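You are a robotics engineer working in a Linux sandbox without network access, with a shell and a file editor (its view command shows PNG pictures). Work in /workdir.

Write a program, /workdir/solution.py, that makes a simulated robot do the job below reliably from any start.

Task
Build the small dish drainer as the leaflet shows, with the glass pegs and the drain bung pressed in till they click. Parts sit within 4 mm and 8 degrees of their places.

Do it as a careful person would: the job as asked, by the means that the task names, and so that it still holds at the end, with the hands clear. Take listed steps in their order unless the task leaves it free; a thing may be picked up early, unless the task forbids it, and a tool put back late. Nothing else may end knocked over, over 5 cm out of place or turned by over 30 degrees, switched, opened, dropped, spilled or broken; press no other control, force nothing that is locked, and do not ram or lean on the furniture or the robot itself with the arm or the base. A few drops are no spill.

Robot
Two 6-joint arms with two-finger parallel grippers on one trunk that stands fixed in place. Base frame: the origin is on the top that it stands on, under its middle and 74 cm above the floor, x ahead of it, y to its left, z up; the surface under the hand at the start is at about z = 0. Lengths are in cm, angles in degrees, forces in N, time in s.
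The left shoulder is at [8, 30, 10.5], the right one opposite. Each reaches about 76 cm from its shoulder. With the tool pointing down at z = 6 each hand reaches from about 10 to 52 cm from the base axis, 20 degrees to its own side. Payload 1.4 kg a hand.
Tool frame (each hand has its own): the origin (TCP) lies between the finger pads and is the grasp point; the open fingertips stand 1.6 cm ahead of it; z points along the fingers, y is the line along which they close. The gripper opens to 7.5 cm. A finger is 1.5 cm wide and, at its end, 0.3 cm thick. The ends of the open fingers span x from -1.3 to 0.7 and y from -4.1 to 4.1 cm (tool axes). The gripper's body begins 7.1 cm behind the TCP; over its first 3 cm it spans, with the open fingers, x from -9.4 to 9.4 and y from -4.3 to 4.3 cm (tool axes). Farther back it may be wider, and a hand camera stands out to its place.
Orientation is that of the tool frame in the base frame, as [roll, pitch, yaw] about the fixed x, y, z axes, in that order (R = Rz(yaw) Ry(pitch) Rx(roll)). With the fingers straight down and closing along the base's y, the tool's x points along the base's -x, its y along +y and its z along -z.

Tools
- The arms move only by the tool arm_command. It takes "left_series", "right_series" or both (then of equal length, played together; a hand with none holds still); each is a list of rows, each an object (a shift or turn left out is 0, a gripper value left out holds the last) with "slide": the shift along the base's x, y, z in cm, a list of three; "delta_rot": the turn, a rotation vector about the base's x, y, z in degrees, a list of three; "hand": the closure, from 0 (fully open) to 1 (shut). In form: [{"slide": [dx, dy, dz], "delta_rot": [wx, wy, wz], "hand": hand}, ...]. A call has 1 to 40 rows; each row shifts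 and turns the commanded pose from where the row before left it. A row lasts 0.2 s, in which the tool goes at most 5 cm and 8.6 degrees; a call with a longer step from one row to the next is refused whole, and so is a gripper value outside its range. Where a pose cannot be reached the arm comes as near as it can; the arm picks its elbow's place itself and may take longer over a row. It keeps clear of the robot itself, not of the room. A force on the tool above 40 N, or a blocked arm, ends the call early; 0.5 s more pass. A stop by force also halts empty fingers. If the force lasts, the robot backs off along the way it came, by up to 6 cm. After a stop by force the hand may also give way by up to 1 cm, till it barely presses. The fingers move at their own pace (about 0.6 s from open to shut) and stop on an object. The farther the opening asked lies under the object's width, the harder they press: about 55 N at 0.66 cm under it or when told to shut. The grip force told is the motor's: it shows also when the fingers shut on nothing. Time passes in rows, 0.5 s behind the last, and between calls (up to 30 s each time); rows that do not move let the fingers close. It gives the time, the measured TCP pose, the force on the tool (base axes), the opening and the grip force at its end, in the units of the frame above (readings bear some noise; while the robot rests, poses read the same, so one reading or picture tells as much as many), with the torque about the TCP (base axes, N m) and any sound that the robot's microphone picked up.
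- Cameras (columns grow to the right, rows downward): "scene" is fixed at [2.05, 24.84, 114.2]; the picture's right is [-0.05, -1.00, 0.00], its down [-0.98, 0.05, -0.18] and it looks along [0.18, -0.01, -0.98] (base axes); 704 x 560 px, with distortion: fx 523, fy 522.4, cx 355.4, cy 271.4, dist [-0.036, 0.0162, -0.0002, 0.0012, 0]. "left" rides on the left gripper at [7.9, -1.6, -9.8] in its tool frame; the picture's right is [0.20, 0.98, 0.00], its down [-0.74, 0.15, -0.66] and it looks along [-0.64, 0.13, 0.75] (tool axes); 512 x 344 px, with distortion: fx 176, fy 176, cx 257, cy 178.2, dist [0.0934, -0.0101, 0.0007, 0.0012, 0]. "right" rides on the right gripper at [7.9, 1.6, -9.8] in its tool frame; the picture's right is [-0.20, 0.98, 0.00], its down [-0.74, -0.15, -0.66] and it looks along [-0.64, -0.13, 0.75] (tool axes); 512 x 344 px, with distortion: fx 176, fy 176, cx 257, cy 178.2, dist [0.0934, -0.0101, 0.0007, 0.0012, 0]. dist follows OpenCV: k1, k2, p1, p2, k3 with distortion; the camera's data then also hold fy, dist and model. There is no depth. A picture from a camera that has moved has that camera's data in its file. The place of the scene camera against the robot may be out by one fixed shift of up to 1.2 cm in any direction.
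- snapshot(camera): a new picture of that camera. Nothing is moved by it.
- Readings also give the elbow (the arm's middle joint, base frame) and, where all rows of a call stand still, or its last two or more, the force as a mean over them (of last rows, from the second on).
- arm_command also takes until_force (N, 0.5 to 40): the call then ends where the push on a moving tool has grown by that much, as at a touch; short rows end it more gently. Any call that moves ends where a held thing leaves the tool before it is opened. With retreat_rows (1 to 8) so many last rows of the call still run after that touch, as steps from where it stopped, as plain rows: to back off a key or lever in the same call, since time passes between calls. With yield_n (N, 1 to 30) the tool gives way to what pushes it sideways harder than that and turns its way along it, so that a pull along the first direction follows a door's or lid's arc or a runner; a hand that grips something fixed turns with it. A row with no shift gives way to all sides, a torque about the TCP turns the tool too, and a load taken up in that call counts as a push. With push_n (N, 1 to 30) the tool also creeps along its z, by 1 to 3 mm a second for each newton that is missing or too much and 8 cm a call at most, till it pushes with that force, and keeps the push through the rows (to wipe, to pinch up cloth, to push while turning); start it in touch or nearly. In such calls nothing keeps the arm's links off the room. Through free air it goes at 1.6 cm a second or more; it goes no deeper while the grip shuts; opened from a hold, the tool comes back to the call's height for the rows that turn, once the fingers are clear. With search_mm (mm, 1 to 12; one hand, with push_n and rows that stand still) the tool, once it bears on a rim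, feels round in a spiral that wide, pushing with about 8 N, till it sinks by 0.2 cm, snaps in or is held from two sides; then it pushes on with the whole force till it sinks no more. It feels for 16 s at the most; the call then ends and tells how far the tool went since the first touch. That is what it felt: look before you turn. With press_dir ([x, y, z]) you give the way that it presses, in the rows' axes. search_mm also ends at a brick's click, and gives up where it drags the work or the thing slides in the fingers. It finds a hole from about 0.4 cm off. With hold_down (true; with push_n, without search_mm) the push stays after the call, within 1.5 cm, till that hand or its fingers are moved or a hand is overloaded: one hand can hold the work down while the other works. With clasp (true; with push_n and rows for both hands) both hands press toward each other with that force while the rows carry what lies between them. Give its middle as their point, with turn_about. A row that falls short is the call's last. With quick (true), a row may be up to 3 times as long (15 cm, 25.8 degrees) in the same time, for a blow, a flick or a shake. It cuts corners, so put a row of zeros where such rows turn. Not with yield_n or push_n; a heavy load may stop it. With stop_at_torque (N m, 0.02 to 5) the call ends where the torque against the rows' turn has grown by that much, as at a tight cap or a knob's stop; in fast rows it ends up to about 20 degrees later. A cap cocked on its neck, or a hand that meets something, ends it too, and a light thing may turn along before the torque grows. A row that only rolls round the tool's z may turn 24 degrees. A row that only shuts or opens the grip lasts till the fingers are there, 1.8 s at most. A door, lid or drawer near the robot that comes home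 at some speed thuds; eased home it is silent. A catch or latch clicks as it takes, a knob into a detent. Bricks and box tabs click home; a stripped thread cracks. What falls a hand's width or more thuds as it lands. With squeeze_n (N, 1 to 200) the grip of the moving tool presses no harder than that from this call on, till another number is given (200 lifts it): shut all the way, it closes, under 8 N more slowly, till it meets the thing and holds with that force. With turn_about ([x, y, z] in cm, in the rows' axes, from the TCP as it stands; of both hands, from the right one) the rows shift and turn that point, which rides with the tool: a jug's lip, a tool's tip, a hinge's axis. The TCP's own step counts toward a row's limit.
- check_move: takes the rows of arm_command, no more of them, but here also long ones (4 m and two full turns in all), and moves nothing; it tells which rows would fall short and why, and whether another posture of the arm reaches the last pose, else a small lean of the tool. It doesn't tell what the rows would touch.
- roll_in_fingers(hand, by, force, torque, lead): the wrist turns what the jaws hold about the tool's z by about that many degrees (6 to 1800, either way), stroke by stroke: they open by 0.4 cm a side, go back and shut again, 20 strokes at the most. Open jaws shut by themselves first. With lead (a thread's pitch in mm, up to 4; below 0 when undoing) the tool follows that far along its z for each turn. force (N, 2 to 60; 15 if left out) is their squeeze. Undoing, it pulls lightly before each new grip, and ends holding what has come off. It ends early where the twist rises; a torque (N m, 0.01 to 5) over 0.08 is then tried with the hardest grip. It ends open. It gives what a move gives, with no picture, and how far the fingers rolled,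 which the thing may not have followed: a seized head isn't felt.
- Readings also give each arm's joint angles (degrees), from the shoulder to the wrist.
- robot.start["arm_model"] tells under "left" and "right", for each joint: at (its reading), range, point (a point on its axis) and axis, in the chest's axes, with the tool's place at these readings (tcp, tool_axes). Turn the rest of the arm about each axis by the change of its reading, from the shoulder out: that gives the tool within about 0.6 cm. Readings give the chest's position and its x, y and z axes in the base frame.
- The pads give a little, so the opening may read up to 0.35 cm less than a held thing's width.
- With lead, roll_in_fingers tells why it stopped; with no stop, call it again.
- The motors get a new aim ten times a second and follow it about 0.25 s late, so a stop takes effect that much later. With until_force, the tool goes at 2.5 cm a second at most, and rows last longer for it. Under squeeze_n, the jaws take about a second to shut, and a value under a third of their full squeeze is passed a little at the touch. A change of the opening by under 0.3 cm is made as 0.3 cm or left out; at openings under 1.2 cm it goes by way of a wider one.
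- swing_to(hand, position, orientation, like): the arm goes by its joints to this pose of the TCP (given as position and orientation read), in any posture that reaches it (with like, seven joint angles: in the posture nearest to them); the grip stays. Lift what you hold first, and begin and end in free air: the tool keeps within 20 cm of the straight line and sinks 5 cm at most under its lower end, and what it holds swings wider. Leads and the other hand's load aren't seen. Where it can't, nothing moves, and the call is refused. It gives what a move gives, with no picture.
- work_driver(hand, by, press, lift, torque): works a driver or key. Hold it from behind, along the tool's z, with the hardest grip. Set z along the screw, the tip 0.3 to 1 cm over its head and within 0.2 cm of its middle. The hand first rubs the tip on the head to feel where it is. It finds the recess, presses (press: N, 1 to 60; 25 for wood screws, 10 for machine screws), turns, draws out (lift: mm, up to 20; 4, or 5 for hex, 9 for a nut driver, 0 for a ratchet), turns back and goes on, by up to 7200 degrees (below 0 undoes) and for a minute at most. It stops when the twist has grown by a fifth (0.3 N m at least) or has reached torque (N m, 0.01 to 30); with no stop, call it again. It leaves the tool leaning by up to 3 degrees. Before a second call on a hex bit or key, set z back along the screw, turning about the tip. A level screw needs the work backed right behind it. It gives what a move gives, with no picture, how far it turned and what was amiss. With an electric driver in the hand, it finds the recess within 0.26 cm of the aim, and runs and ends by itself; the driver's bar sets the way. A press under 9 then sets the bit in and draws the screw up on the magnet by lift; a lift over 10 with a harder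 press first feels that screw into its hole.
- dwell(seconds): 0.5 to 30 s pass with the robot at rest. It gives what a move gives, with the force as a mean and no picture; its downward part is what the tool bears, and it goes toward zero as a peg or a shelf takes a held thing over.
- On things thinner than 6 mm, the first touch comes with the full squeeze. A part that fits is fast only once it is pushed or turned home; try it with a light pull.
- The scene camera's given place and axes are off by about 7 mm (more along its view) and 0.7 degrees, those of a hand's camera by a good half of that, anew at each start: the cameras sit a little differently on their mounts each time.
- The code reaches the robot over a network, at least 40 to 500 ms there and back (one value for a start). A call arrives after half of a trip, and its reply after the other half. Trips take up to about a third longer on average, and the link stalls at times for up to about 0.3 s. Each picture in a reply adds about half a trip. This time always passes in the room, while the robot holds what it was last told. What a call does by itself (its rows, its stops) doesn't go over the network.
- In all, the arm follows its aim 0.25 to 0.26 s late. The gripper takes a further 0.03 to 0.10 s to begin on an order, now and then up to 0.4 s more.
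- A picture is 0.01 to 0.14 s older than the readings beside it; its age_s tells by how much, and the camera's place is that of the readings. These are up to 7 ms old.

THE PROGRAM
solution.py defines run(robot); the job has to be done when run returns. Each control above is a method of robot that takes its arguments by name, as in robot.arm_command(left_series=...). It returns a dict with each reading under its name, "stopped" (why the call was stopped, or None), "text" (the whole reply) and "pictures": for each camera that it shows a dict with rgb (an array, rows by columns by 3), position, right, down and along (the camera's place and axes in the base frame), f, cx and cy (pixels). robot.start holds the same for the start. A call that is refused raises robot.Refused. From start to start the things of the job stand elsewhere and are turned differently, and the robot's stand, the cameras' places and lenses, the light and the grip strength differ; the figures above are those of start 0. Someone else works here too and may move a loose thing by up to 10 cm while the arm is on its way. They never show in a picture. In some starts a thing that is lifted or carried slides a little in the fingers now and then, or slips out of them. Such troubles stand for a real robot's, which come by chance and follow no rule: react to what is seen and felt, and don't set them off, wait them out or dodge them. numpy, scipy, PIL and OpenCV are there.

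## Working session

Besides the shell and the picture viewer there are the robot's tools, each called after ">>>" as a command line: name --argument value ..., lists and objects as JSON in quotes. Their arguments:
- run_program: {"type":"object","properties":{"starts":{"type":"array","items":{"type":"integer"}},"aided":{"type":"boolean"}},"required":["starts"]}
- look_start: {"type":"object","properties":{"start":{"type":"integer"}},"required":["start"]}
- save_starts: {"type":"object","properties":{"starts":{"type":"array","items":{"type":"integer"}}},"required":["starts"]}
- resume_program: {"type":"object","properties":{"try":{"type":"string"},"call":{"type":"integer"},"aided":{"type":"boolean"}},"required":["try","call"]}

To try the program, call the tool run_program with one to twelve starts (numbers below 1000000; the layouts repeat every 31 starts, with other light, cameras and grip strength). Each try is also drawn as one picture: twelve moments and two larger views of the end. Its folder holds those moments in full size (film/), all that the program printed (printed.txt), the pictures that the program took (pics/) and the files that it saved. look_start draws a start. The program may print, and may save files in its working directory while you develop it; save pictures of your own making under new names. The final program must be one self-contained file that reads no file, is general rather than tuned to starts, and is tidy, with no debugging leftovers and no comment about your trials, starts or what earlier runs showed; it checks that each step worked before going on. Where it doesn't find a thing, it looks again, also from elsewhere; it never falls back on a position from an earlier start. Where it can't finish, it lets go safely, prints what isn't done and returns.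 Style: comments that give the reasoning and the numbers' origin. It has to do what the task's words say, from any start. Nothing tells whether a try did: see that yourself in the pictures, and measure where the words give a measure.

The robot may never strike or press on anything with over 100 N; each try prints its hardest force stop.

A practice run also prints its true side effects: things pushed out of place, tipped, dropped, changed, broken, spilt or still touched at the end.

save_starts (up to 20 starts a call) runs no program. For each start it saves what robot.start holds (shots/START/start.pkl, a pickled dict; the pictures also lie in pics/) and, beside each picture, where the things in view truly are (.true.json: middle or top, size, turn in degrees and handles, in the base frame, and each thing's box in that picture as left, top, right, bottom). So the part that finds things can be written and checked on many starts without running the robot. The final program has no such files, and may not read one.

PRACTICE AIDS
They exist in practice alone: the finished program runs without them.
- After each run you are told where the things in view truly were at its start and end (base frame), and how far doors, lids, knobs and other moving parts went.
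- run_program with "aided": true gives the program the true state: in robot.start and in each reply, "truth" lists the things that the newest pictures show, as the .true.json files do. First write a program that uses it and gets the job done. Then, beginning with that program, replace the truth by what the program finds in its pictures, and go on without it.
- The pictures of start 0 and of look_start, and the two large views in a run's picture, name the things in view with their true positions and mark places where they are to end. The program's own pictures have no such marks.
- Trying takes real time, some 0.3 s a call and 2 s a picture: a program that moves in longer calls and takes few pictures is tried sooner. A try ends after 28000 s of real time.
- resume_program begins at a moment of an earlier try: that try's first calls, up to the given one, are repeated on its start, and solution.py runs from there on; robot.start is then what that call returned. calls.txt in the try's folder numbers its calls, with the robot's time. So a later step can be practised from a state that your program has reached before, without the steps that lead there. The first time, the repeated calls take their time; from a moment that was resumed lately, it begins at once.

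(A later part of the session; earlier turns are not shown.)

```bash
cd /workdir && ls && wc -l src/*.py && cat src/1_geom.py src/2_shapes.py
```

```text
T1.pkl
T2.pkl
T3.pkl
__pycache__
a.txt
arm1.py
b.txt
base0.py
base1.py
base2.py
build.sh
cal009.pkl
cal1.py
ctl1.py
devlib.py
dig.py
downs.py
dv.py
ex1.py
ex2.py
ex3.py
ex4.py
ex5.py
ex6.py
ex7.py
ex8.py
fing.pkl
fing0.py
fing1.py
geo0.py
gridv.py
held.pkl
kin.py
mont.py
part.sh
pics
pk.py
runs
sayv.sh
shots
show.py
solution.py
src
src_014
src_016
src_020
start0
sub.py
t.sh
t_.py
tdet.py
tplan.py
ttray.py
v
vis0.py
zoom.py
  113 src/1_geom.py
  249 src/2_shapes.py
  179 src/3_vision.py
  211 src/4_scene.py
  146 src/5_arm.py
   70 src/6_calib.py
  125 src/7_plan.py
  503 src/8_job.py
   45 src/dev.py
 1641 total
import itertools

import cv2
import numpy as np
from numpy.linalg import inv, norm
from scipy.spatial import ConvexHull
from scipy.spatial.transform import Rotation

# ---------------------------------------------------------------------------------------------
# Poses: 4x4 matrices in cm. Small motions are six numbers: a shift and a turn in degrees.
# ---------------------------------------------------------------------------------------------

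X, Y, Z = np.eye(3)
RAD = np.pi / 180


def unit(v):
    return v / np.maximum(norm(v, axis=-1, keepdims=True), 1e-9)


def pose(shift=(0, 0, 0), turn=(0, 0, 0)):
    T = np.eye(4)
    T[:3, :3] = cv2.Rodrigues(RAD * np.array(turn, float))[0]
    T[:3, 3] = shift
    return T


def flat(x, y, yaw=0, z=0):
    return pose((x, y, z), yaw * Z)


def turn_of(R):
    return Rotation.from_matrix(R[:3, :3]).as_rotvec(degrees=True)


def yaw_of(T):
    return np.arctan2(T[1, 0], T[0, 0]) / RAD


def motion(T):
    return np.r_[T[:3, 3], turn_of(T)]


def carry(T, points):
    return np.asarray(points, float) @ T[:3, :3].T + T[:3, 3]


def shifted(T, shift):
    return pose(shift) @ T


def spread(shift, turn, frame=np.eye(4)):
    """Covariance of a small motion that has these deviations along and about `frame`'s axes."""
    R, t = frame[:3, :3], frame[:3, 3]
    A = np.block([[R, RAD * np.cross(t, R.T).T], [np.zeros((3, 3)), R]])
    return A @ np.diag(np.r_[shift * np.ones(3), turn * np.ones(3)] ** 2) @ A.T


def facing(yaw, lean=(0, 0, 0)):
    """Fingers down, the hand camera looking toward `yaw`; then turned by `lean` (base axes)."""
    return pose(turn=lean) @ pose(turn=yaw * Z) @ pose(turn=180 * Y)


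class Chain:
    """Kinematics from the arm's own description; `offsets` and `stand` correct it."""
    JOINTS = [0, 1, 3, 4, 5, 6]     # the third of the seven readings belongs to no joint
    # Degrees kept from the stops in planning, and in the corrections that follow. The wrist's
    # pitch works near its stop whenever the fingers point down, and its command runs ahead of it.
    MARGIN = np.array([3, 3, 3, 7, 3, 3])
    LAST = np.array([0.5, 0.5, 0.5, 3, 0.5, 0.5])

    def __init__(self, model, chest):
        self.home, limits, points, axes = (np.array(model[key], float)[self.JOINTS]
                                           for key in ('at', 'range', 'point', 'axis'))
        self.low, self.high = limits.T
        self.points, self.axes = points + chest, unit(axes)
        self.tool = pose(np.add(model['tcp'], chest), turn_of(np.transpose(model['tool_axes'])))
        self.offsets, self.stand = np.zeros(6), np.eye(4)

    def links(self, q):
        """The tool's pose, and a point and the direction of each joint's axis."""
        T, points, axes = self.stand, [], []
        for point, axis, angle in zip(self.points, self.axes, q + self.offsets - self.home):
            points.append(carry(T, point))
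            axes.append(T[:3, :3] @ axis)
            step = pose(turn=angle * axis)
            step[:3, 3] = point - carry(step, point)
            T = T @ step
        return T @ self.tool, np.array(points), np.array(axes)

    def forward(self, q):
        return self.links(q)[0]

    def solve(self, goal, q=None, pivot=(0, 0, 0), margin=MARGIN):
        """Joints for `goal`, and how far they miss it. At a stop the tool leans about `pivot`."""
        if q is None:
            x, y, _ = goal[:3, 3] - self.points[0]
            q = np.r_[self.axes[0, 2] * np.arctan2(y, x) / RAD, self.home[1:]]
        low, high, aim = self.low + margin, self.high - margin, carry(goal, pivot)
        weight = 0.03               # cm that one degree is worth: the place comes first
        for _ in range(40):
            T, points, axes = self.links(q)
            at = carry(T, pivot)
            off = np.r_[aim - at, turn_of(goal[:3, :3] @ T[:3, :3].T)]
            J = np.vstack([RAD * np.cross(axes, at - points).T, weight * axes.T])
            error = off * np.repeat([1, weight], 3)
            for _ in range(2):
                step = np.linalg.solve(J.T @ J + 2e-5 * np.eye(6), J.T @ error)
                J = J * ~((q <= low) & (step < 0) | (q >= high) & (step > 0))
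            if abs(step).max() < 0.005:
                break
            q = np.clip(q + step * min(1, 25 / abs(step).max()), low, high)
        return q, norm(off[:3]) + norm(off[3:]) / 5


# ---------------------------------------------------------------------------------------------
# Shapes. Sizes were measured from hand-camera pictures of the kit. Every frame has its origin
# in the middle of the thing's underside and z up.
# ---------------------------------------------------------------------------------------------

# Colour weights whose sum over (inside - outside) is positive across an edge of that kind.
ANY = np.zeros(3)
LIGHT = np.ones(3) / 3
DARK = -LIGHT
WOOD = np.array([0.8, 0.0, -0.8])
TEAL = np.array([-1.5, 1.0, 0.5])
GREY = np.array([0.9, -3.0, 2.1])

POINT, TANGENT, FACE, BACK, KIND, RADIUS = (slice(k, k + 3) for k in range(0, 18, 3))


def spokes(count):
    angle = (np.arange(count) + 0.5) * 2 * np.pi / count
    return np.stack([np.cos(angle), np.sin(angle), 0 * angle], 1)


class Outline:
    """Short pieces of edge. Each has the thing's inside on its left, seen from outside.

    A piece shows only while its `face` looks toward the camera and its `back` away from it. With
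    a `radius` it stands for the flank of a round bar that runs through its point.
    """

    def __init__(self):
        self.rows = np.zeros((0, 16))

    def add(self, points, tangent, kind, face=(0, 0, 0), back=(0, 0, 0), radius=0):
        rows = np.zeros((len(points), 16))
        for column, value in zip((POINT, TANGENT, FACE, BACK, KIND, RADIUS),
                                 (points, tangent, face, back, kind, radius)):
            rows[:, column] = value
        self.rows = np.vstack([self.rows, rows])
        return self

    def line(self, a, b, kind, gap=0.5, **more):
        a, b = np.array(a, float), np.array(b, float)
        count = int(norm(b - a) / gap + 0.5) or 1
        along = (np.arange(count)[:, None] + 0.5) / count
        return self.add(a + along * (b - a), unit(b - a), kind, **more)

    def bar(self, a, b, radius, kind, gap=0.5):
        return self.line(a, b, kind, gap, radius=radius).line(b, a, kind, gap, radius=radius)

    def dome(self, centre, radius, kind, way, count=12):
        """The round end of an upright bar; `way` is 1 at its top and -1 at its foot."""
        out = spokes(count)
        return self.add(np.tile(centre, (count, 1)), np.cross(Z, out), kind, face=-way * out, radius=radius)

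    def circle(self, centre, radius, kind, count=12, wall=0):
        out = spokes(count)
        return self.add(centre + radius * out, np.cross(Z, out), kind, face=wall * out)

    def rectangle(self, centre, half, kind, wall=0, corner=0.1, gap=0.5, radius=0):
        """Level sides; `wall` 1 keeps those near the camera, -1 the far ones."""
        corners = np.array([[-1, -1, 0], [1, -1, 0], [1, 1, 0], [-1, 1, 0]]) * (*half, 0) + centre
        for a, b in zip(corners, np.roll(corners, -1, 0)):
            t = unit(b - a)
            self.line(a + corner * t, b - corner * t, kind, gap,
                      face=wall * np.cross(t, Z), radius=radius)
        return self

    def block(self, size, gap=0.7):
        """A wooden block: its foot and its lit top's edge in front, its top's edge behind."""
        *half, height = size
        self.rectangle(0 * Z, half, WOOD, 1, gap=gap)
        self.rectangle(height * Z, half, LIGHT, 1, gap=gap)
        return self.rectangle(height * Z, half, WOOD, -1, gap=gap)


def carry_rows(T, rows):
    rows = rows.copy()
    for column in (POINT, TANGENT, FACE, BACK):
        rows[:, column] = rows[:, column] @ T[:3, :3].T
    rows[:, POINT] += T[:3, 3]
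    return rows


# Half length, half width and height.
TRAY = (20, 12, 2.3)
RAIL = (13.7, 1.1, 1.8)
HOOP = (4.8, 0.3, 9.4)
CUP = (2.8, 5.5, 8.5)
DIVIDER = (2.45, 0.2, 10.5)
PEG = (0.8, 0.8, 10.6)
BUNG = (1.4, 1.4, 2.5)
HOOP_STAND = (11.7, 5.8, 3.0)
DIVIDER_STAND = (3.03, 2.52, 2.04)
PEG_STAND = (4.5, 4.5, 1.5)

FLOOR = 0.8                                     # the tray's floor
PINS = [(x, y, 2.1) for x in (-17.1, 8.1) for y in (0, 9)]
SOCKETS = [(x, -7.5, 2.08) for x in (-15.5, -8, -0.5, 7)]
RING = (15, -7.5, 1.48)
FRAME = (15, 4.5, 1.88)
HOLES = 3.4 * np.arange(-3, 4)                  # along a rail, and along the hoops' stand
LEG, BAR, WIRE = 4.5, 9.1, 0.26                 # a hoop: half its span, its bar's height, its radius


def tray_outline():
    edges = Outline()
    edges.rectangle(1.68 * Z, (19.75, 11.75), GREY, -1, corner=1.5, gap=0.8, radius=0.25)
    edges.rectangle(0.8 * Z, (20, 11.95), GREY, 1, corner=1.5, gap=0.8)
    for pin in PINS:
        edges.circle(pin, 0.38, LIGHT, 10)
    for socket in SOCKETS:
        edges.circle(socket - 0.06 * Z, 0.52, DARK, 12).circle(socket, 1.0, LIGHT, 18)
    edges.circle(RING, 1.48, LIGHT, 22).circle(RING - 0.06 * Z, 1.05, DARK, 16)
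    edges.rectangle(FRAME, (3.18, 5.86), LIGHT, 1, gap=0.6)
    return edges.rectangle(FRAME, (2.91, 5.59), DARK, -1, gap=0.6)


def rail_outline():
    edges = Outline().block(np.add(RAIL, (0.03, 0.03, 0)), 0.5)
    for x in HOLES:
        edges.circle((x, 0, RAIL[2] - 0.07), 0.3, DARK)
    for x in (-12.6, 12.6):
        edges.circle((x, 0, RAIL[2] - 0.07), 0.41, DARK)
    return edges


def hoop_outline():
    """Two legs, shoulders of 1.5 cm radius and a level bar."""
    edges, angle = Outline(), np.linspace(0, np.pi / 2, 5)
    half = np.c_[np.r_[LEG, LEG - 1.5 + 1.5 * np.cos(angle)], np.zeros(6),
                 np.r_[0, BAR - 1.5 + 1.5 * np.sin(angle)]]
    path = np.vstack([half, half[::-1] * (-1, 1, 1)])
    for a, b in zip(path, path[1:]):
        edges.bar(a, b, WIRE, ANY)
    for x in (-LEG, LEG):
        edges.dome((x, 0, WIRE), WIRE, ANY, -1, 8)
    return edges


def cup_outline():
    """The rim inside and out, the foot, and the four rounded corners."""
    edges, top = Outline(), CUP[2] * Z
    edges.rectangle(top, (2.79, 5.48), LIGHT, -1, corner=0.8, gap=0.4)
    edges.rectangle(top, (2.48, 5.18), DARK, corner=0.7, gap=0.4)
    edges.rectangle(0.1 * Z, (2.72, 5.39), LIGHT, 1, corner=0.8, gap=0.3)
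    for x, y in itertools.product((-1, 1), repeat=2):
        ends = np.array([(2.19 * x, 4.84 * y, 0.6), (2.19 * x, 4.84 * y, 8)])
        edges.line(*ends[::x * y], LIGHT, face=x * X, back=y * Y, radius=0.63)
        edges.line(*ends[::-x * y], LIGHT, face=y * Y, back=x * X, radius=0.63)
    return edges


def divider_outline():
    """A plate with bevelled upper corners. An edge is on its silhouette where one of the edge's
    two faces shows and the other does not."""
    edges, rim = Outline(), np.array([(2.42, 0, 0), (2.42, 0, 9.5), (1.82, 0, 10.47)])
    rim = np.vstack([rim, rim[::-1] * (-1, 1, 1)])
    for side, (start, end) in itertools.product((-1, 1), zip(rim, np.roll(rim, -1, 0))):
        narrow = np.cross(Y, unit(end - start))
        ends = np.array([start, end]) + side * DIVIDER[1] * Y
        edges.line(*ends[::-side], TEAL, 0.4, face=side * Y, back=narrow)
        edges.line(*ends[::side], TEAL, 0.4, face=narrow, back=side * Y)
    return edges


def peg_outline():
    """A tapering shaft with a round head, on a thinner stub."""
    edges = Outline().bar(0.2 * Z, 0.6 * Z, 0.55, TEAL, 0.2)
    for z in np.arange(1.6, 9.5):
        edges.bar(z * Z, (z + 1) * Z, 0.815 - 0.0125 * z, TEAL, 0.35)
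    edges.circle(0 * Z, 0.47, TEAL, 14, wall=1).circle(1.28 * Z, 0.75, TEAL, 20, wall=1)
    return edges.dome(9.85 * Z, 0.68, TEAL, 1, 20)


def bung_outline():
    """Only the silhouette shows. Seen aslant, the knob takes over from the flange's far side."""
    edges, out = Outline().circle(0.95 * Z, 1.37, DARK, 48, wall=1), spokes(48)
    edges.add(1.25 * Z + 1.37 * out, np.cross(Z, out), DARK, face=out + 0.65 * Z, back=out)
    out = spokes(24)
    return edges.add(2.5 * Z + 0.71 * out, np.cross(Z, out), DARK, face=-out - 0.4 * Z)


def box(size, x=0, y=0, z=0):
    """Middle and half widths of a box that stands at this place."""
    a, b, height = size
    return np.array([(x, y, z + height / 2), (a, b, height / 2)])


def sheet(a, b, z, gap=1.0):
    """Points over a level rectangle with these half widths."""
    xs, ys = (np.linspace(-h, h, 1 + int(2 * h / gap + 0.9)) for h in (a, b))
    return np.array([(x, y, z) for x in xs for y in ys])


def border(a, b, z, gap=1.0):
    points = sheet(a, b, z, gap)
    return points[(abs(points[:, :2]) > (a - 0.01, b - 0.01)).any(1)]


class Kind:
    """What a thing is like: its edges, its bulk, and patches (points, colour, weight) by which it
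    is first found. It looks the same after a turn by `repeat` degrees."""

    def __init__(self, name, outline, boxes, patches=(), repeat=180):
        self.name, self.outline, self.boxes = name, outline, boxes
        self.patches, self.repeat = patches, repeat
        a, b, self.top = np.max([middle + half for middle, half in boxes], axis=0)
        self.feet = np.array(list(itertools.product((-a, a), (-b, b), [0])))


PEG_SEATS = [flat(x, y, z=0.3) for x in (-2.8, 2.8) for y in (-2.8, 2.8)]

tray_kind = Kind('base', tray_outline(), [box((20, 12, FLOOR))]
                 + [box((20, 0.25, 1.95), y=y) for y in (-11.75, 11.75)]
                 + [box((0.25, 12, 1.95), x=x) for x in (-19.75, 19.75)]
                 + [box((0.14, 5.86, FRAME[2]), FRAME[0] + x, FRAME[1]) for x in (-3.05, 3.05)]
                 + [box((3.18, 0.14, FRAME[2]), FRAME[0], FRAME[1] + y) for y in (-5.73, 5.73)],
                 [(border(19, 11, 1.5), 'tray', 1), (sheet(16, 8, 1.5, 3), 'tray', 0.5),
                  (border(21.5, 13.5, 1.5), 'tray', -1)])
rail_kind = Kind('rail', rail_outline(), [box(RAIL)],
                 [(sheet(13, 0.5, 1.5), 'rail', 0.6), (border(14.5, 2.5, 1.5), 'rail', -0.6),
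                  (np.outer((-13.2, 13.2), X) + 1.5 * Z, 'rail', 0.3),
                  (np.outer((-14.7, 14.7), X) + 1.5 * Z, 'rail', -0.3)])
hoop_kind = Kind('hoop', hoop_outline(), [box((0.3, 0.3, 9.1), x) for x in (-LEG, LEG)]
                 + [box((4.5, 0.3, 0.8), z=8.6)])
cup_kind = Kind('cup', cup_outline(), [box((2.8, 5.5, 0.25))]
                + [box((0.13, 5.5, 8.5), x) for x in (-2.67, 2.67)]
                + [box((2.8, 0.13, 8.5), y=y) for y in (-5.37, 5.37)],
                [(sheet(2.4, 5.1, 8), 'white', 0.5), (sheet(2.4, 5.1, 0.5), 'white', 0.5),
                 (border(4, 6.7, 0), 'table', 0.4), (border(4, 6.7, 8), 'white', -0.5)])
divider_kind = Kind('divider', divider_outline(), [box(DIVIDER)],
                    [(np.vstack([sheet(2, 0, z) for z in (3.5, 6.5, 9.5)]), 'teal', 1)])
peg_kind = Kind('peg', peg_outline(), [box(PEG)], [(np.outer((3, 6, 9), Z), 'teal', 0.3)], repeat=1)
bung_kind = Kind('bung', bung_outline(), [box((1.4, 1.4, 1.25)), box((0.7, 0.7, 2.5))],
                 [(sheet(0.7, 0.7, 1.2, 0.5), 'black', 1), (border(2.3, 2.3, 1.2), 'black', -1.5),
                  (border(2.3, 2.3, 0), 'table', 0.3)], repeat=1)
hoop_stand_kind = Kind('hoop stand', Outline().block(HOOP_STAND), [box(HOOP_STAND)],
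                       [(border(11.1, 5.3, 3), 'wood', 1), (sheet(9, 3, 3, 2), 'wood', 0.3),
                        (border(13, 7.1, 3), 'wood', -0.8)])
divider_stand_kind = Kind('divider stand', Outline().block(DIVIDER_STAND, 0.4), [box(DIVIDER_STAND)],
                          [(border(2.5, 1.8, 2), 'wood', 0.6), (border(4.3, 3.6, 2), 'wood', -0.5)])
peg_stand_kind = Kind('peg stand', Outline().block(PEG_STAND, 0.5), [box(PEG_STAND)],
                      [(border(4, 4, 1.5), 'wood', 1), (sheet(2, 2, 1.5), 'wood', 0.6),
                       (border(5.7, 5.7, 1.5), 'wood', -1)], repeat=90)

# The robot's own feet, which the hand has to keep away from.
mast_kind = Kind('mast', Outline(), [box((4.6, 4.6, 4)), box((3.2, 3.2, 25))])
shoulder_kind = Kind('shoulder', Outline(), [box((3.6, 10, 1)), box((4, 4, 15))])
```

```bash
cd /workdir && cat src/3_vision.py src/4_scene.py
```

```text
# ---------------------------------------------------------------------------------------------
# Pictures, and the fit of an outline to their edges
# ---------------------------------------------------------------------------------------------

# A finger in the tool frame, y counted from its pad, as two convex pieces.
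FINGER = [np.array([(0.6, 0, 1.65), (0.6, 0.3, 1.65), (-1.0, 0, 1.6), (-1.0, 0.3, 1.6),
                    (0.6, 0, -1.4), (0.6, 0.82, -1.4), (-3.2, 0, -1.4), (-3.2, 0.8, -1.4)]),
          np.array([(0.6, 0, -1.4), (0.6, 0.82, -1.4), (-3.2, 0, -1.4), (-3.2, 0.8, -1.4),
                    (0.6, 0, -6.6), (0.6, 2.5, -5.3), (0.6, 2.5, -7), (-8.5, 0, -6.6),
                    (-8.5, 2.5, -6.6)])]


def fingers(opening):
    return [(piece + opening / 2 * Y) * (1, side, 1) for piece in FINGER for side in (-1, 1)]


def finger_outline(opening):
    """The fingers' crisp edges; they show where the camera truly sits on its hand."""
    edges = Outline()
    for side in (-1, 1):
        for a, b, face in (((0.6, 0.38, 0.8), (0.6, 0.79, -1.3), 0),
                           ((0.6, 0.96, -1.63), (0.6, 2.35, -4.98), 0),
                           ((-4.76, 0.21, -3.16), (-1.53, 0, 0.46), -1),
                           ((0.6, 0, -1.3), (0.6, 0, 0.8), 1),
                           ((0.5, 0.04, 1.655), (0.5, 0.14, 1.655), 0)):
            ends = (np.array([a, b]) + opening / 2 * Y) * (1, side, 1)
            edges.line(*ends[::-side], DARK, 0.05 if b[2] > 1.6 else 0.15, face=face * side * Y)
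    return edges.rows


class View:
    """One picture of a hand camera, with the arm's joints and opening at that moment."""

    def __init__(self, picture, arm):
        self.arm, self.opening = arm, arm.opening
        self.lens = [picture[key] for key in ('f', 'fy', 'cx', 'cy', 'dist')]
        self.rgb = cv2.GaussianBlur(picture['rgb'].astype(np.float32), (0, 0), 0.6)
        self.q = arm.told.solve(camera_of(picture) @ inv(arm.told_mount), arm.q, margin=-5)[0]
        self.rgb = self.rgb[:int(0.72 * len(self.rgb))]     # below that lies the gripper's body
        self.blinds = [ConvexHull(carry(inv(arm.mount), piece)).equations
                       for piece in fingers(self.opening)]

    @property
    def camera(self):
        return self.arm.chain.forward(self.q) @ self.arm.mount

    def pixels(self, points):
        f, fy, cx, cy, (k1, k2, p1, p2, k3) = self.lens
        x, y = np.moveaxis(points[..., :2] / np.maximum(points[..., 2:], 0.5), -1, 0)
        r2 = np.minimum(x * x + y * y, 5)       # beyond the corners the polynomial folds back
        bulge = 1 + r2 * (k1 + r2 * (k2 + r2 * k3))
        return np.stack([cx + f * (x * bulge + 2 * p1 * x * y + p2 * (r2 + 2 * x * x)),
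                         cy + fy * (y * bulge + 2 * p2 * x * y + p1 * (r2 + 2 * y * y))], -1)

    def shows(self, points):
        """Pixels of these points (camera frame), and which of them are in plain sight."""
        at, size = self.pixels(points), np.array(self.rgb.shape[1::-1])
        seen = (points[..., 2] > 2) & ((at >= 3) & (at <= size - 4)).all(-1)
        for planes in self.blinds:
            # Where each sight line enters and leaves a finger, taken 1.2 mm (2 px) too stout.
            slope = points[seen] @ planes[:, :3].T + 1e-9
            meets = (0.12 - planes[:, 3]) / slope
            enters, leaves = np.where(slope < 0, meets, 0).max(1), np.where(slope > 0, meets, 1).min(1)
            seen[seen] = enters > leaves
        return at, seen

    def trace(self, rows, T):
        """Project outline rows: pixels, outward normals, which show, and pixels per motion."""
        R = T[:3, :3]
        points, tangent = carry(T, rows[:, POINT]), rows[:, TANGENT] @ R.T
        points = points + rows[:, RADIUS] * unit(np.cross(points, tangent))
        at, seen = self.shows(points)
        slope = np.stack([self.pixels(points + 0.01 * axis) - at for axis in (X, Y, Z)], 2) / 0.01
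        along = unit((slope @ tangent[..., None])[..., 0])
        normal = along[:, ::-1] * (-1, 1)
        sight = unit(points) @ R
        seen &= ~rows[:, FACE].any(1) | ((rows[:, FACE] * sight).sum(1) < -0.03)
        seen &= (rows[:, BACK] * sight).sum(1) >= 0
        pull = (normal[:, None] @ slope)[:, 0] @ R
        return at, normal, seen, np.c_[pull, RAD * np.cross(rows[:, POINT], pull)]

    def contrast(self, at, normal, kinds, reach):
        """Edge strength at half-pixel steps across each piece, in units of the grain."""
        steps = np.arange(-2 * reach - 2, 2 * reach + 3) / 2
        colours = 0
        for aside in (-0.8, 0, 0.8):
            spots = at[:, None] + steps[:, None] * normal[:, None]
            spots = (spots + aside * normal[:, None, ::-1] * (1, -1)).astype(np.float32)
            colours = colours + cv2.remap(self.rgb, spots, None, cv2.INTER_CUBIC,
                                          borderMode=cv2.BORDER_REPLICATE) / 3
        fall = colours[:, :-2] - colours[:, 2:]
        strength = np.where(kinds.any(1)[:, None], (fall * kinds[:, None]).sum(2),
                            norm(fall, axis=2) / 2)
        return steps[1:-1], strength / (1.5 + 0.02 * colours[:, 1:-1].mean(2))


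def camera_of(picture):
    axes = np.transpose([picture[key] for key in ('right', 'down', 'along')])
    return pose(picture['position'], turn_of(axes))


class Fit:
    """An outline's pose before the camera, starting from `guess` with covariance `doubt`.

    `pose` is the result, `step` the motion from the guess, `weight` the inverse covariance that
    the picture alone gives it, and `share` the part of the `count` pieces in sight that met an edge.
    """

    def __init__(self, view, rows, guess, doubt):
        self.view, self.rows, self.guess = view, rows, guess
        self.root = np.linalg.cholesky(doubt + 1e-9 * np.eye(6))
        self.x, self.weight, self.share, self.count = np.zeros(6), np.zeros((6, 6)), 0, 0
        if self.search():
            for reach in (4, 3, 2, 2):
                self.refine(reach)

    @property
    def step(self):
        return self.root @ self.x

    @property
    def pose(self):
        return self.guess @ pose(*self.step.reshape(2, 3))

    def measure(self, reach=None):
        at, normal, seen, J = self.view.trace(self.rows, self.pose)
        self.count = seen.sum()
        if self.count < 10:
            return None
        J = J[seen]
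        reach = reach or int(np.clip(3 * np.percentile(norm(J @ self.root, axis=1), 80), 4, 30))
        return (J, *self.view.contrast(at[seen], normal[seen], self.rows[seen, KIND], reach))

    def search(self):
        """Draw poses from the doubt and close in on those that put most pieces on edges."""
        measured = self.measure()
        if measured is None:
            return False
        J, steps, strength = measured
        pieces = slice(None, None, 1 + len(J) // 250)
        J, strength = J[pieces] @ self.root, np.maximum(strength[pieces], 0)
        merit = (strength / (1.5 + strength)).astype(np.float32)
        random, mean, root = np.random.default_rng(0), np.zeros(6), np.eye(6)
        for _ in range(6):
            drawn = mean + random.standard_normal((600, 6)) @ root.T
            slack = 1 + 2 * int(0.5 * np.median(norm(J @ root, axis=1)))
            wide = cv2.blur(cv2.dilate(merit, np.ones((1, slack))), (slack, 1))
            index = np.clip(2 * (drawn @ J.T - steps[0]) + 0.5, 0, len(steps) - 1).astype(int)
            score = wide[np.arange(len(J)), index].mean(1) - 0.004 * (drawn ** 2).sum(1)
            best = drawn[np.argsort(-score)[:30]]
            mean, root = best.mean(0), np.linalg.cholesky(np.cov(best.T) + 0.1 * root @ root.T)
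        self.x = best[:5].mean(0)
        return True

    def refine(self, reach):
        """Least squares on each piece's nearest clear edge; stray ones fade out."""
        measured = self.measure(reach)
        if measured is None:
            self.share = 0
            return
        J, steps, strength = measured
        left, middle, right = strength[:, :-2], strength[:, 1:-1], strength[:, 2:]
        peak = (middle > left) & (middle >= right) & (middle > 0.5)
        merit = peak * np.sqrt(np.maximum(middle, 0)) * np.exp(-(steps[1:-1] / reach) ** 2)
        pick = np.arange(len(J)), merit.argmax(1)
        left, middle, right = left[pick], middle[pick], right[pick]
        offset = steps[1:-1][pick[1]] + (right - left) / np.maximum(8 * middle - 4 * (left + right), 1e-6)
        trust = peak[pick] * np.clip(middle / 2, 0, 1)
        A, start = J @ self.root, self.x
        for _ in range(4):
            miss = offset - A @ (self.x - start)
            # Neighbouring pieces share their errors, so each counts as good to 0.7 px only.
            weight = trust / (1 + (4 * miss / reach) ** 2) / max(0.7, reach / 3) ** 2
            self.x = self.x + np.linalg.solve(A.T * weight @ A + np.eye(6),
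                                              A.T @ (weight * miss) - self.x)
        self.weight = J.T * weight @ J
        self.share = np.mean((trust > 0.3) & (abs(miss) < 1))


# ---------------------------------------------------------------------------------------------
# The things on the table, and how they are found
# ---------------------------------------------------------------------------------------------

# By how many cm and degrees a calibrated camera still strays: over the tray, and at full reach.
WOBBLE, STRAY = (0.07, 0.2), (0.15, 0.35)

# Shares of an outline that meet edges: true poses reach 0.75 to 1 and false ones stay under 0.5,
# except for long things that are shifted along themselves.
GOOD, SURE = 0.6, 0.88

# Against the green table, which cancels each camera's colour cast: log(red / green),
# log(blue / green), the tolerance of these, and the range of log brightness.
COLOURS = {'table': (0.0, 0.02, 0.05, -1.0, 1.0), 'tray': (0.04, 0.21, 0.05, -1.2, 0.2),
           'rail': (0.34, -0.36, 0.11, -1.5, 2.0), 'wood': (0.26, -0.15, 0.09, -1.5, 2.0),
           'white': (0.1, 0.1, 0.035, -0.8, 2.0), 'teal': (-0.56, 0.05, 0.2, -1.5, 2.0),
           'black': (0.08, 0.12, 0.12, -9.0, -0.75)}


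def tones(rgb):
    red, green, blue = np.moveaxis(np.log(np.maximum(rgb, 0) + 3), -1, 0)
    return np.stack([red - green, blue - green, green], -1)


def table_colour(views):
    """The middle of all mildly green pixels; wood is redder and the teal parts far greener."""
    seen = np.vstack([tones(view.rgb.reshape(-1, 3)[::5]) for view in views])
    red, blue = seen[:, 0], seen[:, 1]
    green = (red > -0.3) & (red < 0.08) & (red + blue < -0.16)
    return np.median(seen[green] if green.sum() > 200 else seen, axis=0)


def likeness(view, points, colour):
    """How well the picture shows this colour at these world points: 0 to 1, or nan if unseen."""
    local = carry(inv(view.camera), points)
    at, seen = view.shows(local)
    tone = tones(cv2.remap(view.rgb, at.astype(np.float32), None, cv2.INTER_LINEAR)) - view.arm.table
    red, blue, tolerance, darkest, brightest = COLOURS[colour]
    match = np.clip(2 - norm(tone[..., :2] - (red, blue), axis=-1) / tolerance, 0, 1)
    match *= (tone[..., 2] > darkest) & (tone[..., 2] < brightest)
    # Flat sight lines cross too many other things.
    steep = view.camera[2, 3] - points[..., 2] > 0.35 * norm(local, axis=-1)
    return np.where(seen & steep, match, np.nan)


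def candidates(views, patches, repeat, centre, reach, others=(), berth=0, count=5):
    """Poses on the free table near `centre` at which these colour patches fit best."""
    gap = 0.5
    margin = int(max(norm(points[:, :2], axis=1).max() for points, _, _ in patches) / gap) + 1
    half = int(reach / gap) + margin
    grid = np.stack(np.meshgrid(*(c + gap * np.arange(-half, half + 1) for c in centre[:2]), [0]), -1)[:, :, 0]
    layers = {}
    for points, colour, weight in patches:
        for point in points:
            layers.setdefault((colour, round(point[2], 1)), []).append([*point, weight / len(points)])
    yaws = np.arange(0, repeat, min(10, 120 / margin))
    scores = np.zeros((len(yaws), *grid.shape[:2]), np.float32)
    for (colour, z), points in layers.items():
        points = np.array(points)
        seen = np.array([likeness(view, grid + z * Z, colour) for view in views])
        sights, seen = (~np.isnan(seen)).sum(0), np.nan_to_num(seen)
        # Bare table is often hidden behind things, so one sight of it is enough.
        layer = seen.max(0) if colour == 'table' else seen.sum(0) / np.maximum(sights, 1)
        layer = np.where(sights > 0, layer, 0.25).astype(np.float32)
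        for score, yaw in zip(scores, yaws):
            column, row, _ = (margin + carry(flat(0, 0, yaw), points[:, :3]) / gap).round().astype(int).T
            kernel = np.zeros((2 * margin + 1,) * 2, np.float32)
            np.add.at(kernel, (row, column), points[:, 3])
            score += cv2.filter2D(layer, -1, kernel)
    free = abs(grid - centre)[..., :2].max(-1) <= reach
    for other in others:
        free &= distance(other, grid) > berth
    best = free * scores.max(0) / sum(max(weight, 0) for _, _, weight in patches)
    for _ in range(count):
        row, column = np.unravel_index(best.argmax(), best.shape)
        if best[row, column] < 0.35:
            return
        yield flat(*grid[row, column, :2], yaws[scores[:, row, column].argmax()])
        best[norm(grid - grid[row, column], axis=-1) < 2 + 0.15 * margin * gap] = 0


def agreement(fits):
    """The share of edges met over several views. A few can match by chance, so ten that missed
    are counted in."""
    return sum(fit.share * fit.count for fit in fits) / (10 + sum(fit.count for fit in fits))


class Thing:
    """A part or a stand. It rests on the table (no parent), in another thing, or in a hand."""

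    def __init__(self, kind, parent=None, local=None):
        self.kind, self.parent, self.local = kind, parent, local
        self.missing = local is None

    @property
    def pose(self):
        return self.local if self.parent is None else self.parent.pose @ self.local

    @property
    def root(self):
        return self.parent.root if isinstance(self.parent, Thing) else self

    def within(self, other):
        return self is other or isinstance(self.parent, Thing) and self.parent.within(other)


class Scene:
    GROUND = np.mgrid[-20:80, -80:100, 0:1][..., 0].transpose(1, 2, 0)     # a point per cm

    def __init__(self):
        self.things, self.bare = [], np.zeros(self.GROUND.shape[:2], bool)

    def add(self, *details):
        self.things.append(Thing(*details))
        return self.things[-1]

    def placed(self):
        return [thing for thing in self.things if thing.root.local is not None]

    def note_table(self, view):
        self.bare |= likeness(view, self.GROUND, 'table') > 0.5

    def strange_ground(self):
        """Cells on or beside which something unknown may stand: no bare table was seen there."""
        known = self.bare.copy()
        for thing in self.placed():
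            known |= distance(thing, self.GROUND + 0.5 * Z) < 2
        strange = cv2.morphologyEx(np.uint8(~known), cv2.MORPH_OPEN, np.ones((3, 3)))
        return cv2.dilate(strange, np.ones((3, 3)))

    def outline(self, view, thing, members=None):
        """The edges of a thing and of what it holds, in its own frame, less those behind others."""
        eye, known, rows = view.camera[:3, 3], [(other, other.pose) for other in self.placed()], []
        for member, T in known:
            if member in members if members else member.within(thing):
                points = carry(T, member.kind.outline.rows[:, POINT])
                clear = np.ones(len(points), bool)
                for other, U in known:
                    if other is not member:
                        start = carry(inv(U), eye)
                        ray = carry(inv(U), points) - start + 1e-9
                        for middle, half in other.kind.boxes:
                            sides = np.array([(middle + s * (half + 0.1) - start) / ray for s in (-1, 1)])
                            enters, leaves = sides.min(0).max(1), sides.max(0).min(1)
                            clear &= (enters > leaves) | (enters > 0.985) | (leaves < 0)
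                rows.append(carry_rows(inv(thing.pose) @ T, member.kind.outline.rows[clear]))
        return np.vstack(rows)

    def fit(self, view, thing, shift, turn, members=None):
        """Fit a thing that stands level, within about `shift` and `turn` of its known pose."""
        guess = inv(view.camera) @ thing.pose
        own = spread((shift, shift, 0.01), (0.01, 0.01, turn * (thing.kind.repeat > 1) + 0.01))
        doubt = own + spread(*STRAY, inv(guess))
        fit = Fit(view, self.outline(view, thing, members), guess, doubt)
        x, y, _, _, _, yaw = own @ inv(doubt) @ fit.step
        fit.level, fit.seen = thing.pose @ flat(x, y, yaw), view.camera @ fit.pose
        return fit

    def confirm(self, views, thing, shift, turn):
        """Refine a loose thing's pose in the nearest views; the share of its edges that they show."""
        near = sorted(views, key=lambda view: -view.trace(
            thing.kind.outline.rows, inv(view.camera) @ thing.pose)[2].sum()
            / norm(view.camera[:3, 3] - thing.pose[:3, 3]))[:3]
        thing.local = max((self.fit(view, thing, shift, turn) for view in near),
                          key=lambda fit: fit.count * (fit.share - 0.5)).level
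        return agreement([self.fit(view, thing, 0.2, 1) for view in near])

    def pin(self, views, thing, own):
        """The same for a thing that may lie any way up. Its covariance `own` shrinks view by view,
        as in a Kalman filter."""
        for _ in range(2):
            fits = []
            for view in views:
                guess = inv(view.camera) @ thing.pose
                doubt = own + spread(*STRAY, inv(guess))
                fits.append(Fit(view, self.outline(view, thing), guess, doubt))
                if fits[-1].share > 0.4:
                    gain = own @ inv(doubt)
                    thing.local = thing.local @ pose(*(gain @ fits[-1].step).reshape(2, 3))
                    own = own - gain @ (doubt - inv(inv(doubt) + fits[-1].weight)) @ gain.T
        return agreement(fits)

    def find(self, views, thing, centre, reach, least=GOOD):
        """Search for a loose thing by colour, and accept the place where its edges agree best."""
        before, found = thing.local, None
        others = [other for other in self.placed() if other.root is not thing and other.parent is None]
        patches = list(thing.kind.patches)
        for part in self.things:
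            if part.parent is thing and thing.kind is not tray_kind:
                patches += [(carry(part.local, points), *rest) for points, *rest in part.kind.patches]
        berth = min(thing.kind.boxes[0][1][:2]) - 0.5
        for thing.local in candidates(views, patches, thing.kind.repeat, centre, reach, others, berth):
            if thing.kind is tray_kind and abs(yaw_of(inv(before) @ thing.local)) > 90:
                thing.local = thing.local @ flat(0, 0, 180)
            share = self.confirm(views, thing, 0.5, 4)
            if share > least:
                least, found = share, thing.local
            if share > SURE:
                break
        thing.local = before if found is None else found
        thing.missing &= found is None
        return found is not None


def distance(thing, points):
    """From world points to a thing's bulk."""
    local = carry(inv(thing.pose), points)
    return np.min([norm(np.maximum(abs(local - middle) - half, 0), axis=-1)
                   for middle, half in thing.kind.boxes], axis=0)
```

```bash
cd /workdir && cat src/5_arm.py src/6_calib.py
```

```text
# ---------------------------------------------------------------------------------------------
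# The arm
# ---------------------------------------------------------------------------------------------

class Trouble(Exception):
    """A step did not work; the text says what was seen or felt."""


class Lost(Trouble):
    """Trying again would not help."""


class Missing(Trouble):
    """A thing has to be looked for before the work can go on."""

    def __init__(self, thing, why='is not at its place'):
        super().__init__(f'the {thing.kind.name} {why}')
        thing.missing = True


class Arm:
    """One arm with its camera. `told` are the robot's own figures, `chain` the corrected ones."""

    def __init__(self, robot, side):
        start = robot.start
        self.robot, self.side = robot, side
        self.told, self.chain = (Chain(start['arm_model'][side], start['chest position'])
                                 for _ in range(2))
        self.note(start)
        self.told_mount = inv(self.told.forward(self.q)) @ camera_of(start['pictures'][side])
        self.mount = self.told_mount
        self.clicked = False
        self.load = None            # the part between the pads, and the opening it was taken at
        self.width = 0
        self.table = None           # the table's colour as this camera sees it

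    def note(self, reply):
        def reading(name):
            return np.array(reply[f'{self.side}_{name}'], float)
        turn = Rotation.from_euler('xyz', reading('orientation'), degrees=True)
        read = pose(reading('position'), turn.as_rotvec(degrees=True))
        self.q = self.told.solve(read, reading('joint angles')[Chain.JOINTS], margin=-5)[0]
        self.opening, self.force = float(reading('opening')), reading('contact_force')
        return reply

    @property
    def pose(self):
        return self.chain.forward(self.q)

    @property
    def shoulder(self):
        return self.chain.points[0]

    def call(self, control, **arguments):
        try:
            reply = getattr(self.robot, control)(**arguments)
        except self.robot.Refused as refusal:
            raise Trouble(f'the robot refused a move ({refusal})') from None
        self.clicked |= 'snap' in str(reply.get('heard'))
        return reply

    def look(self):
        view = View(self.call('snapshot', camera=self.side)['pictures'][self.side], self)
        self.q = view.q
        return view

    def send(self, rows, **options):
        reply = self.note(self.call('arm_command', **{self.side + '_series': rows}, **options))
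        if self.load and self.opening < self.width / 2:
            part, self.load = self.load, None
            part.parent, part.local = None, part.pose
            raise Missing(part, 'slipped out of the fingers')
        return reply

    def follow(self, path, step=2.5, rest=2, **options):
        """Pass through these joint vectors. Rows count from the reading, so the soft joints'
        present lag is made up for; `rest` still rows let the wrist settle."""
        poses = [self.told.forward(q) for q in [self.q, *path]]
        rows = []
        for a, b in zip(poses, poses[1:]):
            shift, turn = b[:3, 3] - a[:3, 3], turn_of(b[:3, :3] @ a[:3, :3].T)
            count = 1 + int(max(norm(shift) / step, norm(turn) / min(8, 3 * step)))
            rows += [{'slide': list(shift / count), 'delta_rot': list(turn / count)}] * count
        rows += [{}] * rest
        for first in range(0, len(rows), 40):
            reply = self.send(rows[first:first + 40], **options)
            if reply['stopped']:
                break
        return reply

    def move(self, goal, pivot=(0, 0, 0), **options):
        """A straight move, solved every 2 cm."""
        count = 1 + int(norm((goal - self.pose)[:3, 3]) / 2)
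        back, path = motion(inv(goal) @ self.pose), [self.q]
        for left in np.linspace(1, 0, count + 1)[1:]:
            path.append(self.chain.solve(goal @ pose(*left * back.reshape(2, 3)), path[-1], pivot, Chain.LAST)[0])
        return self.follow(path[1:], **options)

    def miss(self, goal, points):
        """How far these tool points are, sideways, from where `goal` has them."""
        return norm((carry(self.pose, points) - carry(goal, points))[:, :2], axis=1).max()

    def land(self, goal, points, play, tries=6):
        """Come to `goal` till these tool points are within `play`. Friction leaves each joint behind
        on the side it came from, and one that reverses costs 2 to 4 mm. So every joint comes in by
        at least a degree, and the way it will go on when the tool sinks. That scatters by 0.6 mm."""
        pivot, chain = np.mean(points, axis=0), self.chain
        q = chain.solve(goal, self.q, pivot, Chain.LAST)[0]
        back = chain.solve(shifted(goal, 1.2 * Z), q, pivot, Chain.LAST)[0] - q
        back = np.where(back < 0, -1, 1) * np.maximum(abs(back), (1, 1, 1, 1.5, 1.5, 1.5))
        back = np.clip(q + back, chain.low + Chain.LAST / 2, chain.high - Chain.LAST / 2) - q
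        end = q
        for _ in range(tries):
            self.follow([end + share * back for share in (1, 1, 0.75, 0.5, 0.25, 0)], step=1)
            miss = self.miss(goal, points)
            say(' L%.2f' % miss, end='')  #D
            if miss < play and abs(carry(self.pose, pivot) - carry(goal, pivot))[2] < 0.25:
                return
            end = q if miss > 0.2 else (q + self.q) / 2     # half of a small miss is only scatter

    def push(self, force, **options):
        return self.send([{}] * 8, push_n=force, press_dir=[0, 0, -1], **options)

    def grip(self, opening, **options):
        return self.send([{'hand': float(np.clip(1 - opening / 7.5, 0, 1))}], **options)

    def climb(self, q, height, pivot):
        """Joints along the way straight up till `pivot` (tool frame) is that high. The wrist
        cannot keep the fingers upright far up, so the tool then leans outward about the pivot."""
        T = self.chain.forward(q)
        rise, path = height - carry(T, pivot)[2], [q]
        count = int(np.ceil(rise / 2))
        for k in range(count):
            path.append(self.chain.solve(shifted(T, rise * (k + 1) / count * Z), path[-1], pivot)[0])
        return path

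    def route(self, q, height, pivot):
        """Up to `height`, across by the joints (which keeps them in range), and down to `q`."""
        up, down = self.climb(self.q, height, pivot), self.climb(q, height, pivot)
        a, b = self.chain.forward(up[-1]), self.chain.forward(down[-1])
        count = 1 + int(max(norm(a[:3, 3] - b[:3, 3]) / 2.3, abs(up[-1] - down[-1]).max() / 6))
        across = [self.climb(between, height, pivot)[-1]
                  for between in np.linspace(up[-1], down[-1], count + 1)[1:-1]]
        return up[1:] + across + down[::-1]


# ---------------------------------------------------------------------------------------------
# Calibration: the readings are off by up to 6 degrees, mostly through fixed joint offsets
# ---------------------------------------------------------------------------------------------

class Calibration:
    """Joint offsets, camera mount, shoulder place and the tray's pose, from views of the tray.

    The first arm fixes the map, so its shoulder may only shift in height; a second arm shifts
    to agree with the tray as the first one saw it (`tray_known`).
    """

    def __init__(self, arm, tray, tray_known):
        self.arm, self.first_tray, self.sightings = arm, tray, {}
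        shift, place = (1.5, (0.1, 0.1, 0.1)) if tray_known else (0.01, (2, 2, 4))
        shoulder = (shift, shift, 0.3, 0.5, 1.0)
        self.mount_doubt = spread(0.35, 0.35, arm.told_mount)
        self.prior = np.diag(np.r_[[2.5] * 6, [1] * 6, shoulder, place] ** -2)
        self.prior[6:12, 6:12] = inv(self.mount_doubt)
        self.x, self.pull = np.zeros(20), np.zeros(20)
        self.solve()

    def apply(self, x):
        arm = self.arm
        arm.chain.offsets = x[:6]
        arm.mount = inv(pose(x[6:9], x[9:12])) @ arm.told_mount
        arm.chain.stand = pose(arm.shoulder + x[12:15], (*x[15:17], 0)) @ pose(-arm.shoulder)
        self.tray = self.first_tray @ flat(*x[17:])

    def misses(self, sightings):
        """How each sighted pose differs from the predicted one, and the slope of that."""
        def at(x):
            self.apply(x)
            return np.array([motion(inv(self.tray) @ view.camera @ seen) for view, seen in sightings])
        nudged = np.stack([at(self.x + 1e-3 * e) for e in np.eye(20)], -1)
        miss = at(self.x)
        return miss, (nudged - miss[..., None]) / 1e-3

    def solve(self):
        for _ in range(3):
            H, g = self.prior.copy(), self.pull - self.prior @ self.x
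            if self.sightings:
                misses = self.misses([(view, fit.pose) for view, fit in self.sightings.items()])
                for fit, miss, J in zip(self.sightings.values(), *misses):
                    W = inv(inv(fit.weight + np.eye(6)) + spread(*WOBBLE, inv(fit.pose)))
                    W = W / max(1, miss @ W @ miss / 15)    # a wrong fit must not drag the rest
                    H, g = H + J.T @ W @ J, g - J.T @ W @ miss
            self.x = self.x + np.linalg.solve(H, g)
        self.doubt = inv(H)
        self.apply(self.x)

    def add_fingers(self, view):
        blinds, view.blinds = view.blinds, []
        fit = Fit(view, finger_outline(view.opening), inv(self.arm.told_mount), self.mount_doubt)
        view.blinds = blinds
        if fit.share > 0.6:
            self.prior[6:12, 6:12] += fit.weight
            self.pull[6:12] += fit.weight @ fit.step
            self.solve()

    def add_tray(self, view, rows):
        guess = inv(view.camera) @ self.tray
        J = self.misses([(view, guess)])[1][0]
        fit = Fit(view, rows, guess, J @ self.doubt @ J.T + 2 * spread(*WOBBLE, inv(guess)))
        self.sightings.pop(view, None)
        if fit.share > 0.6 and fit.count > 60:
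            self.sightings[view] = fit
        self.solve()
        return fit
```

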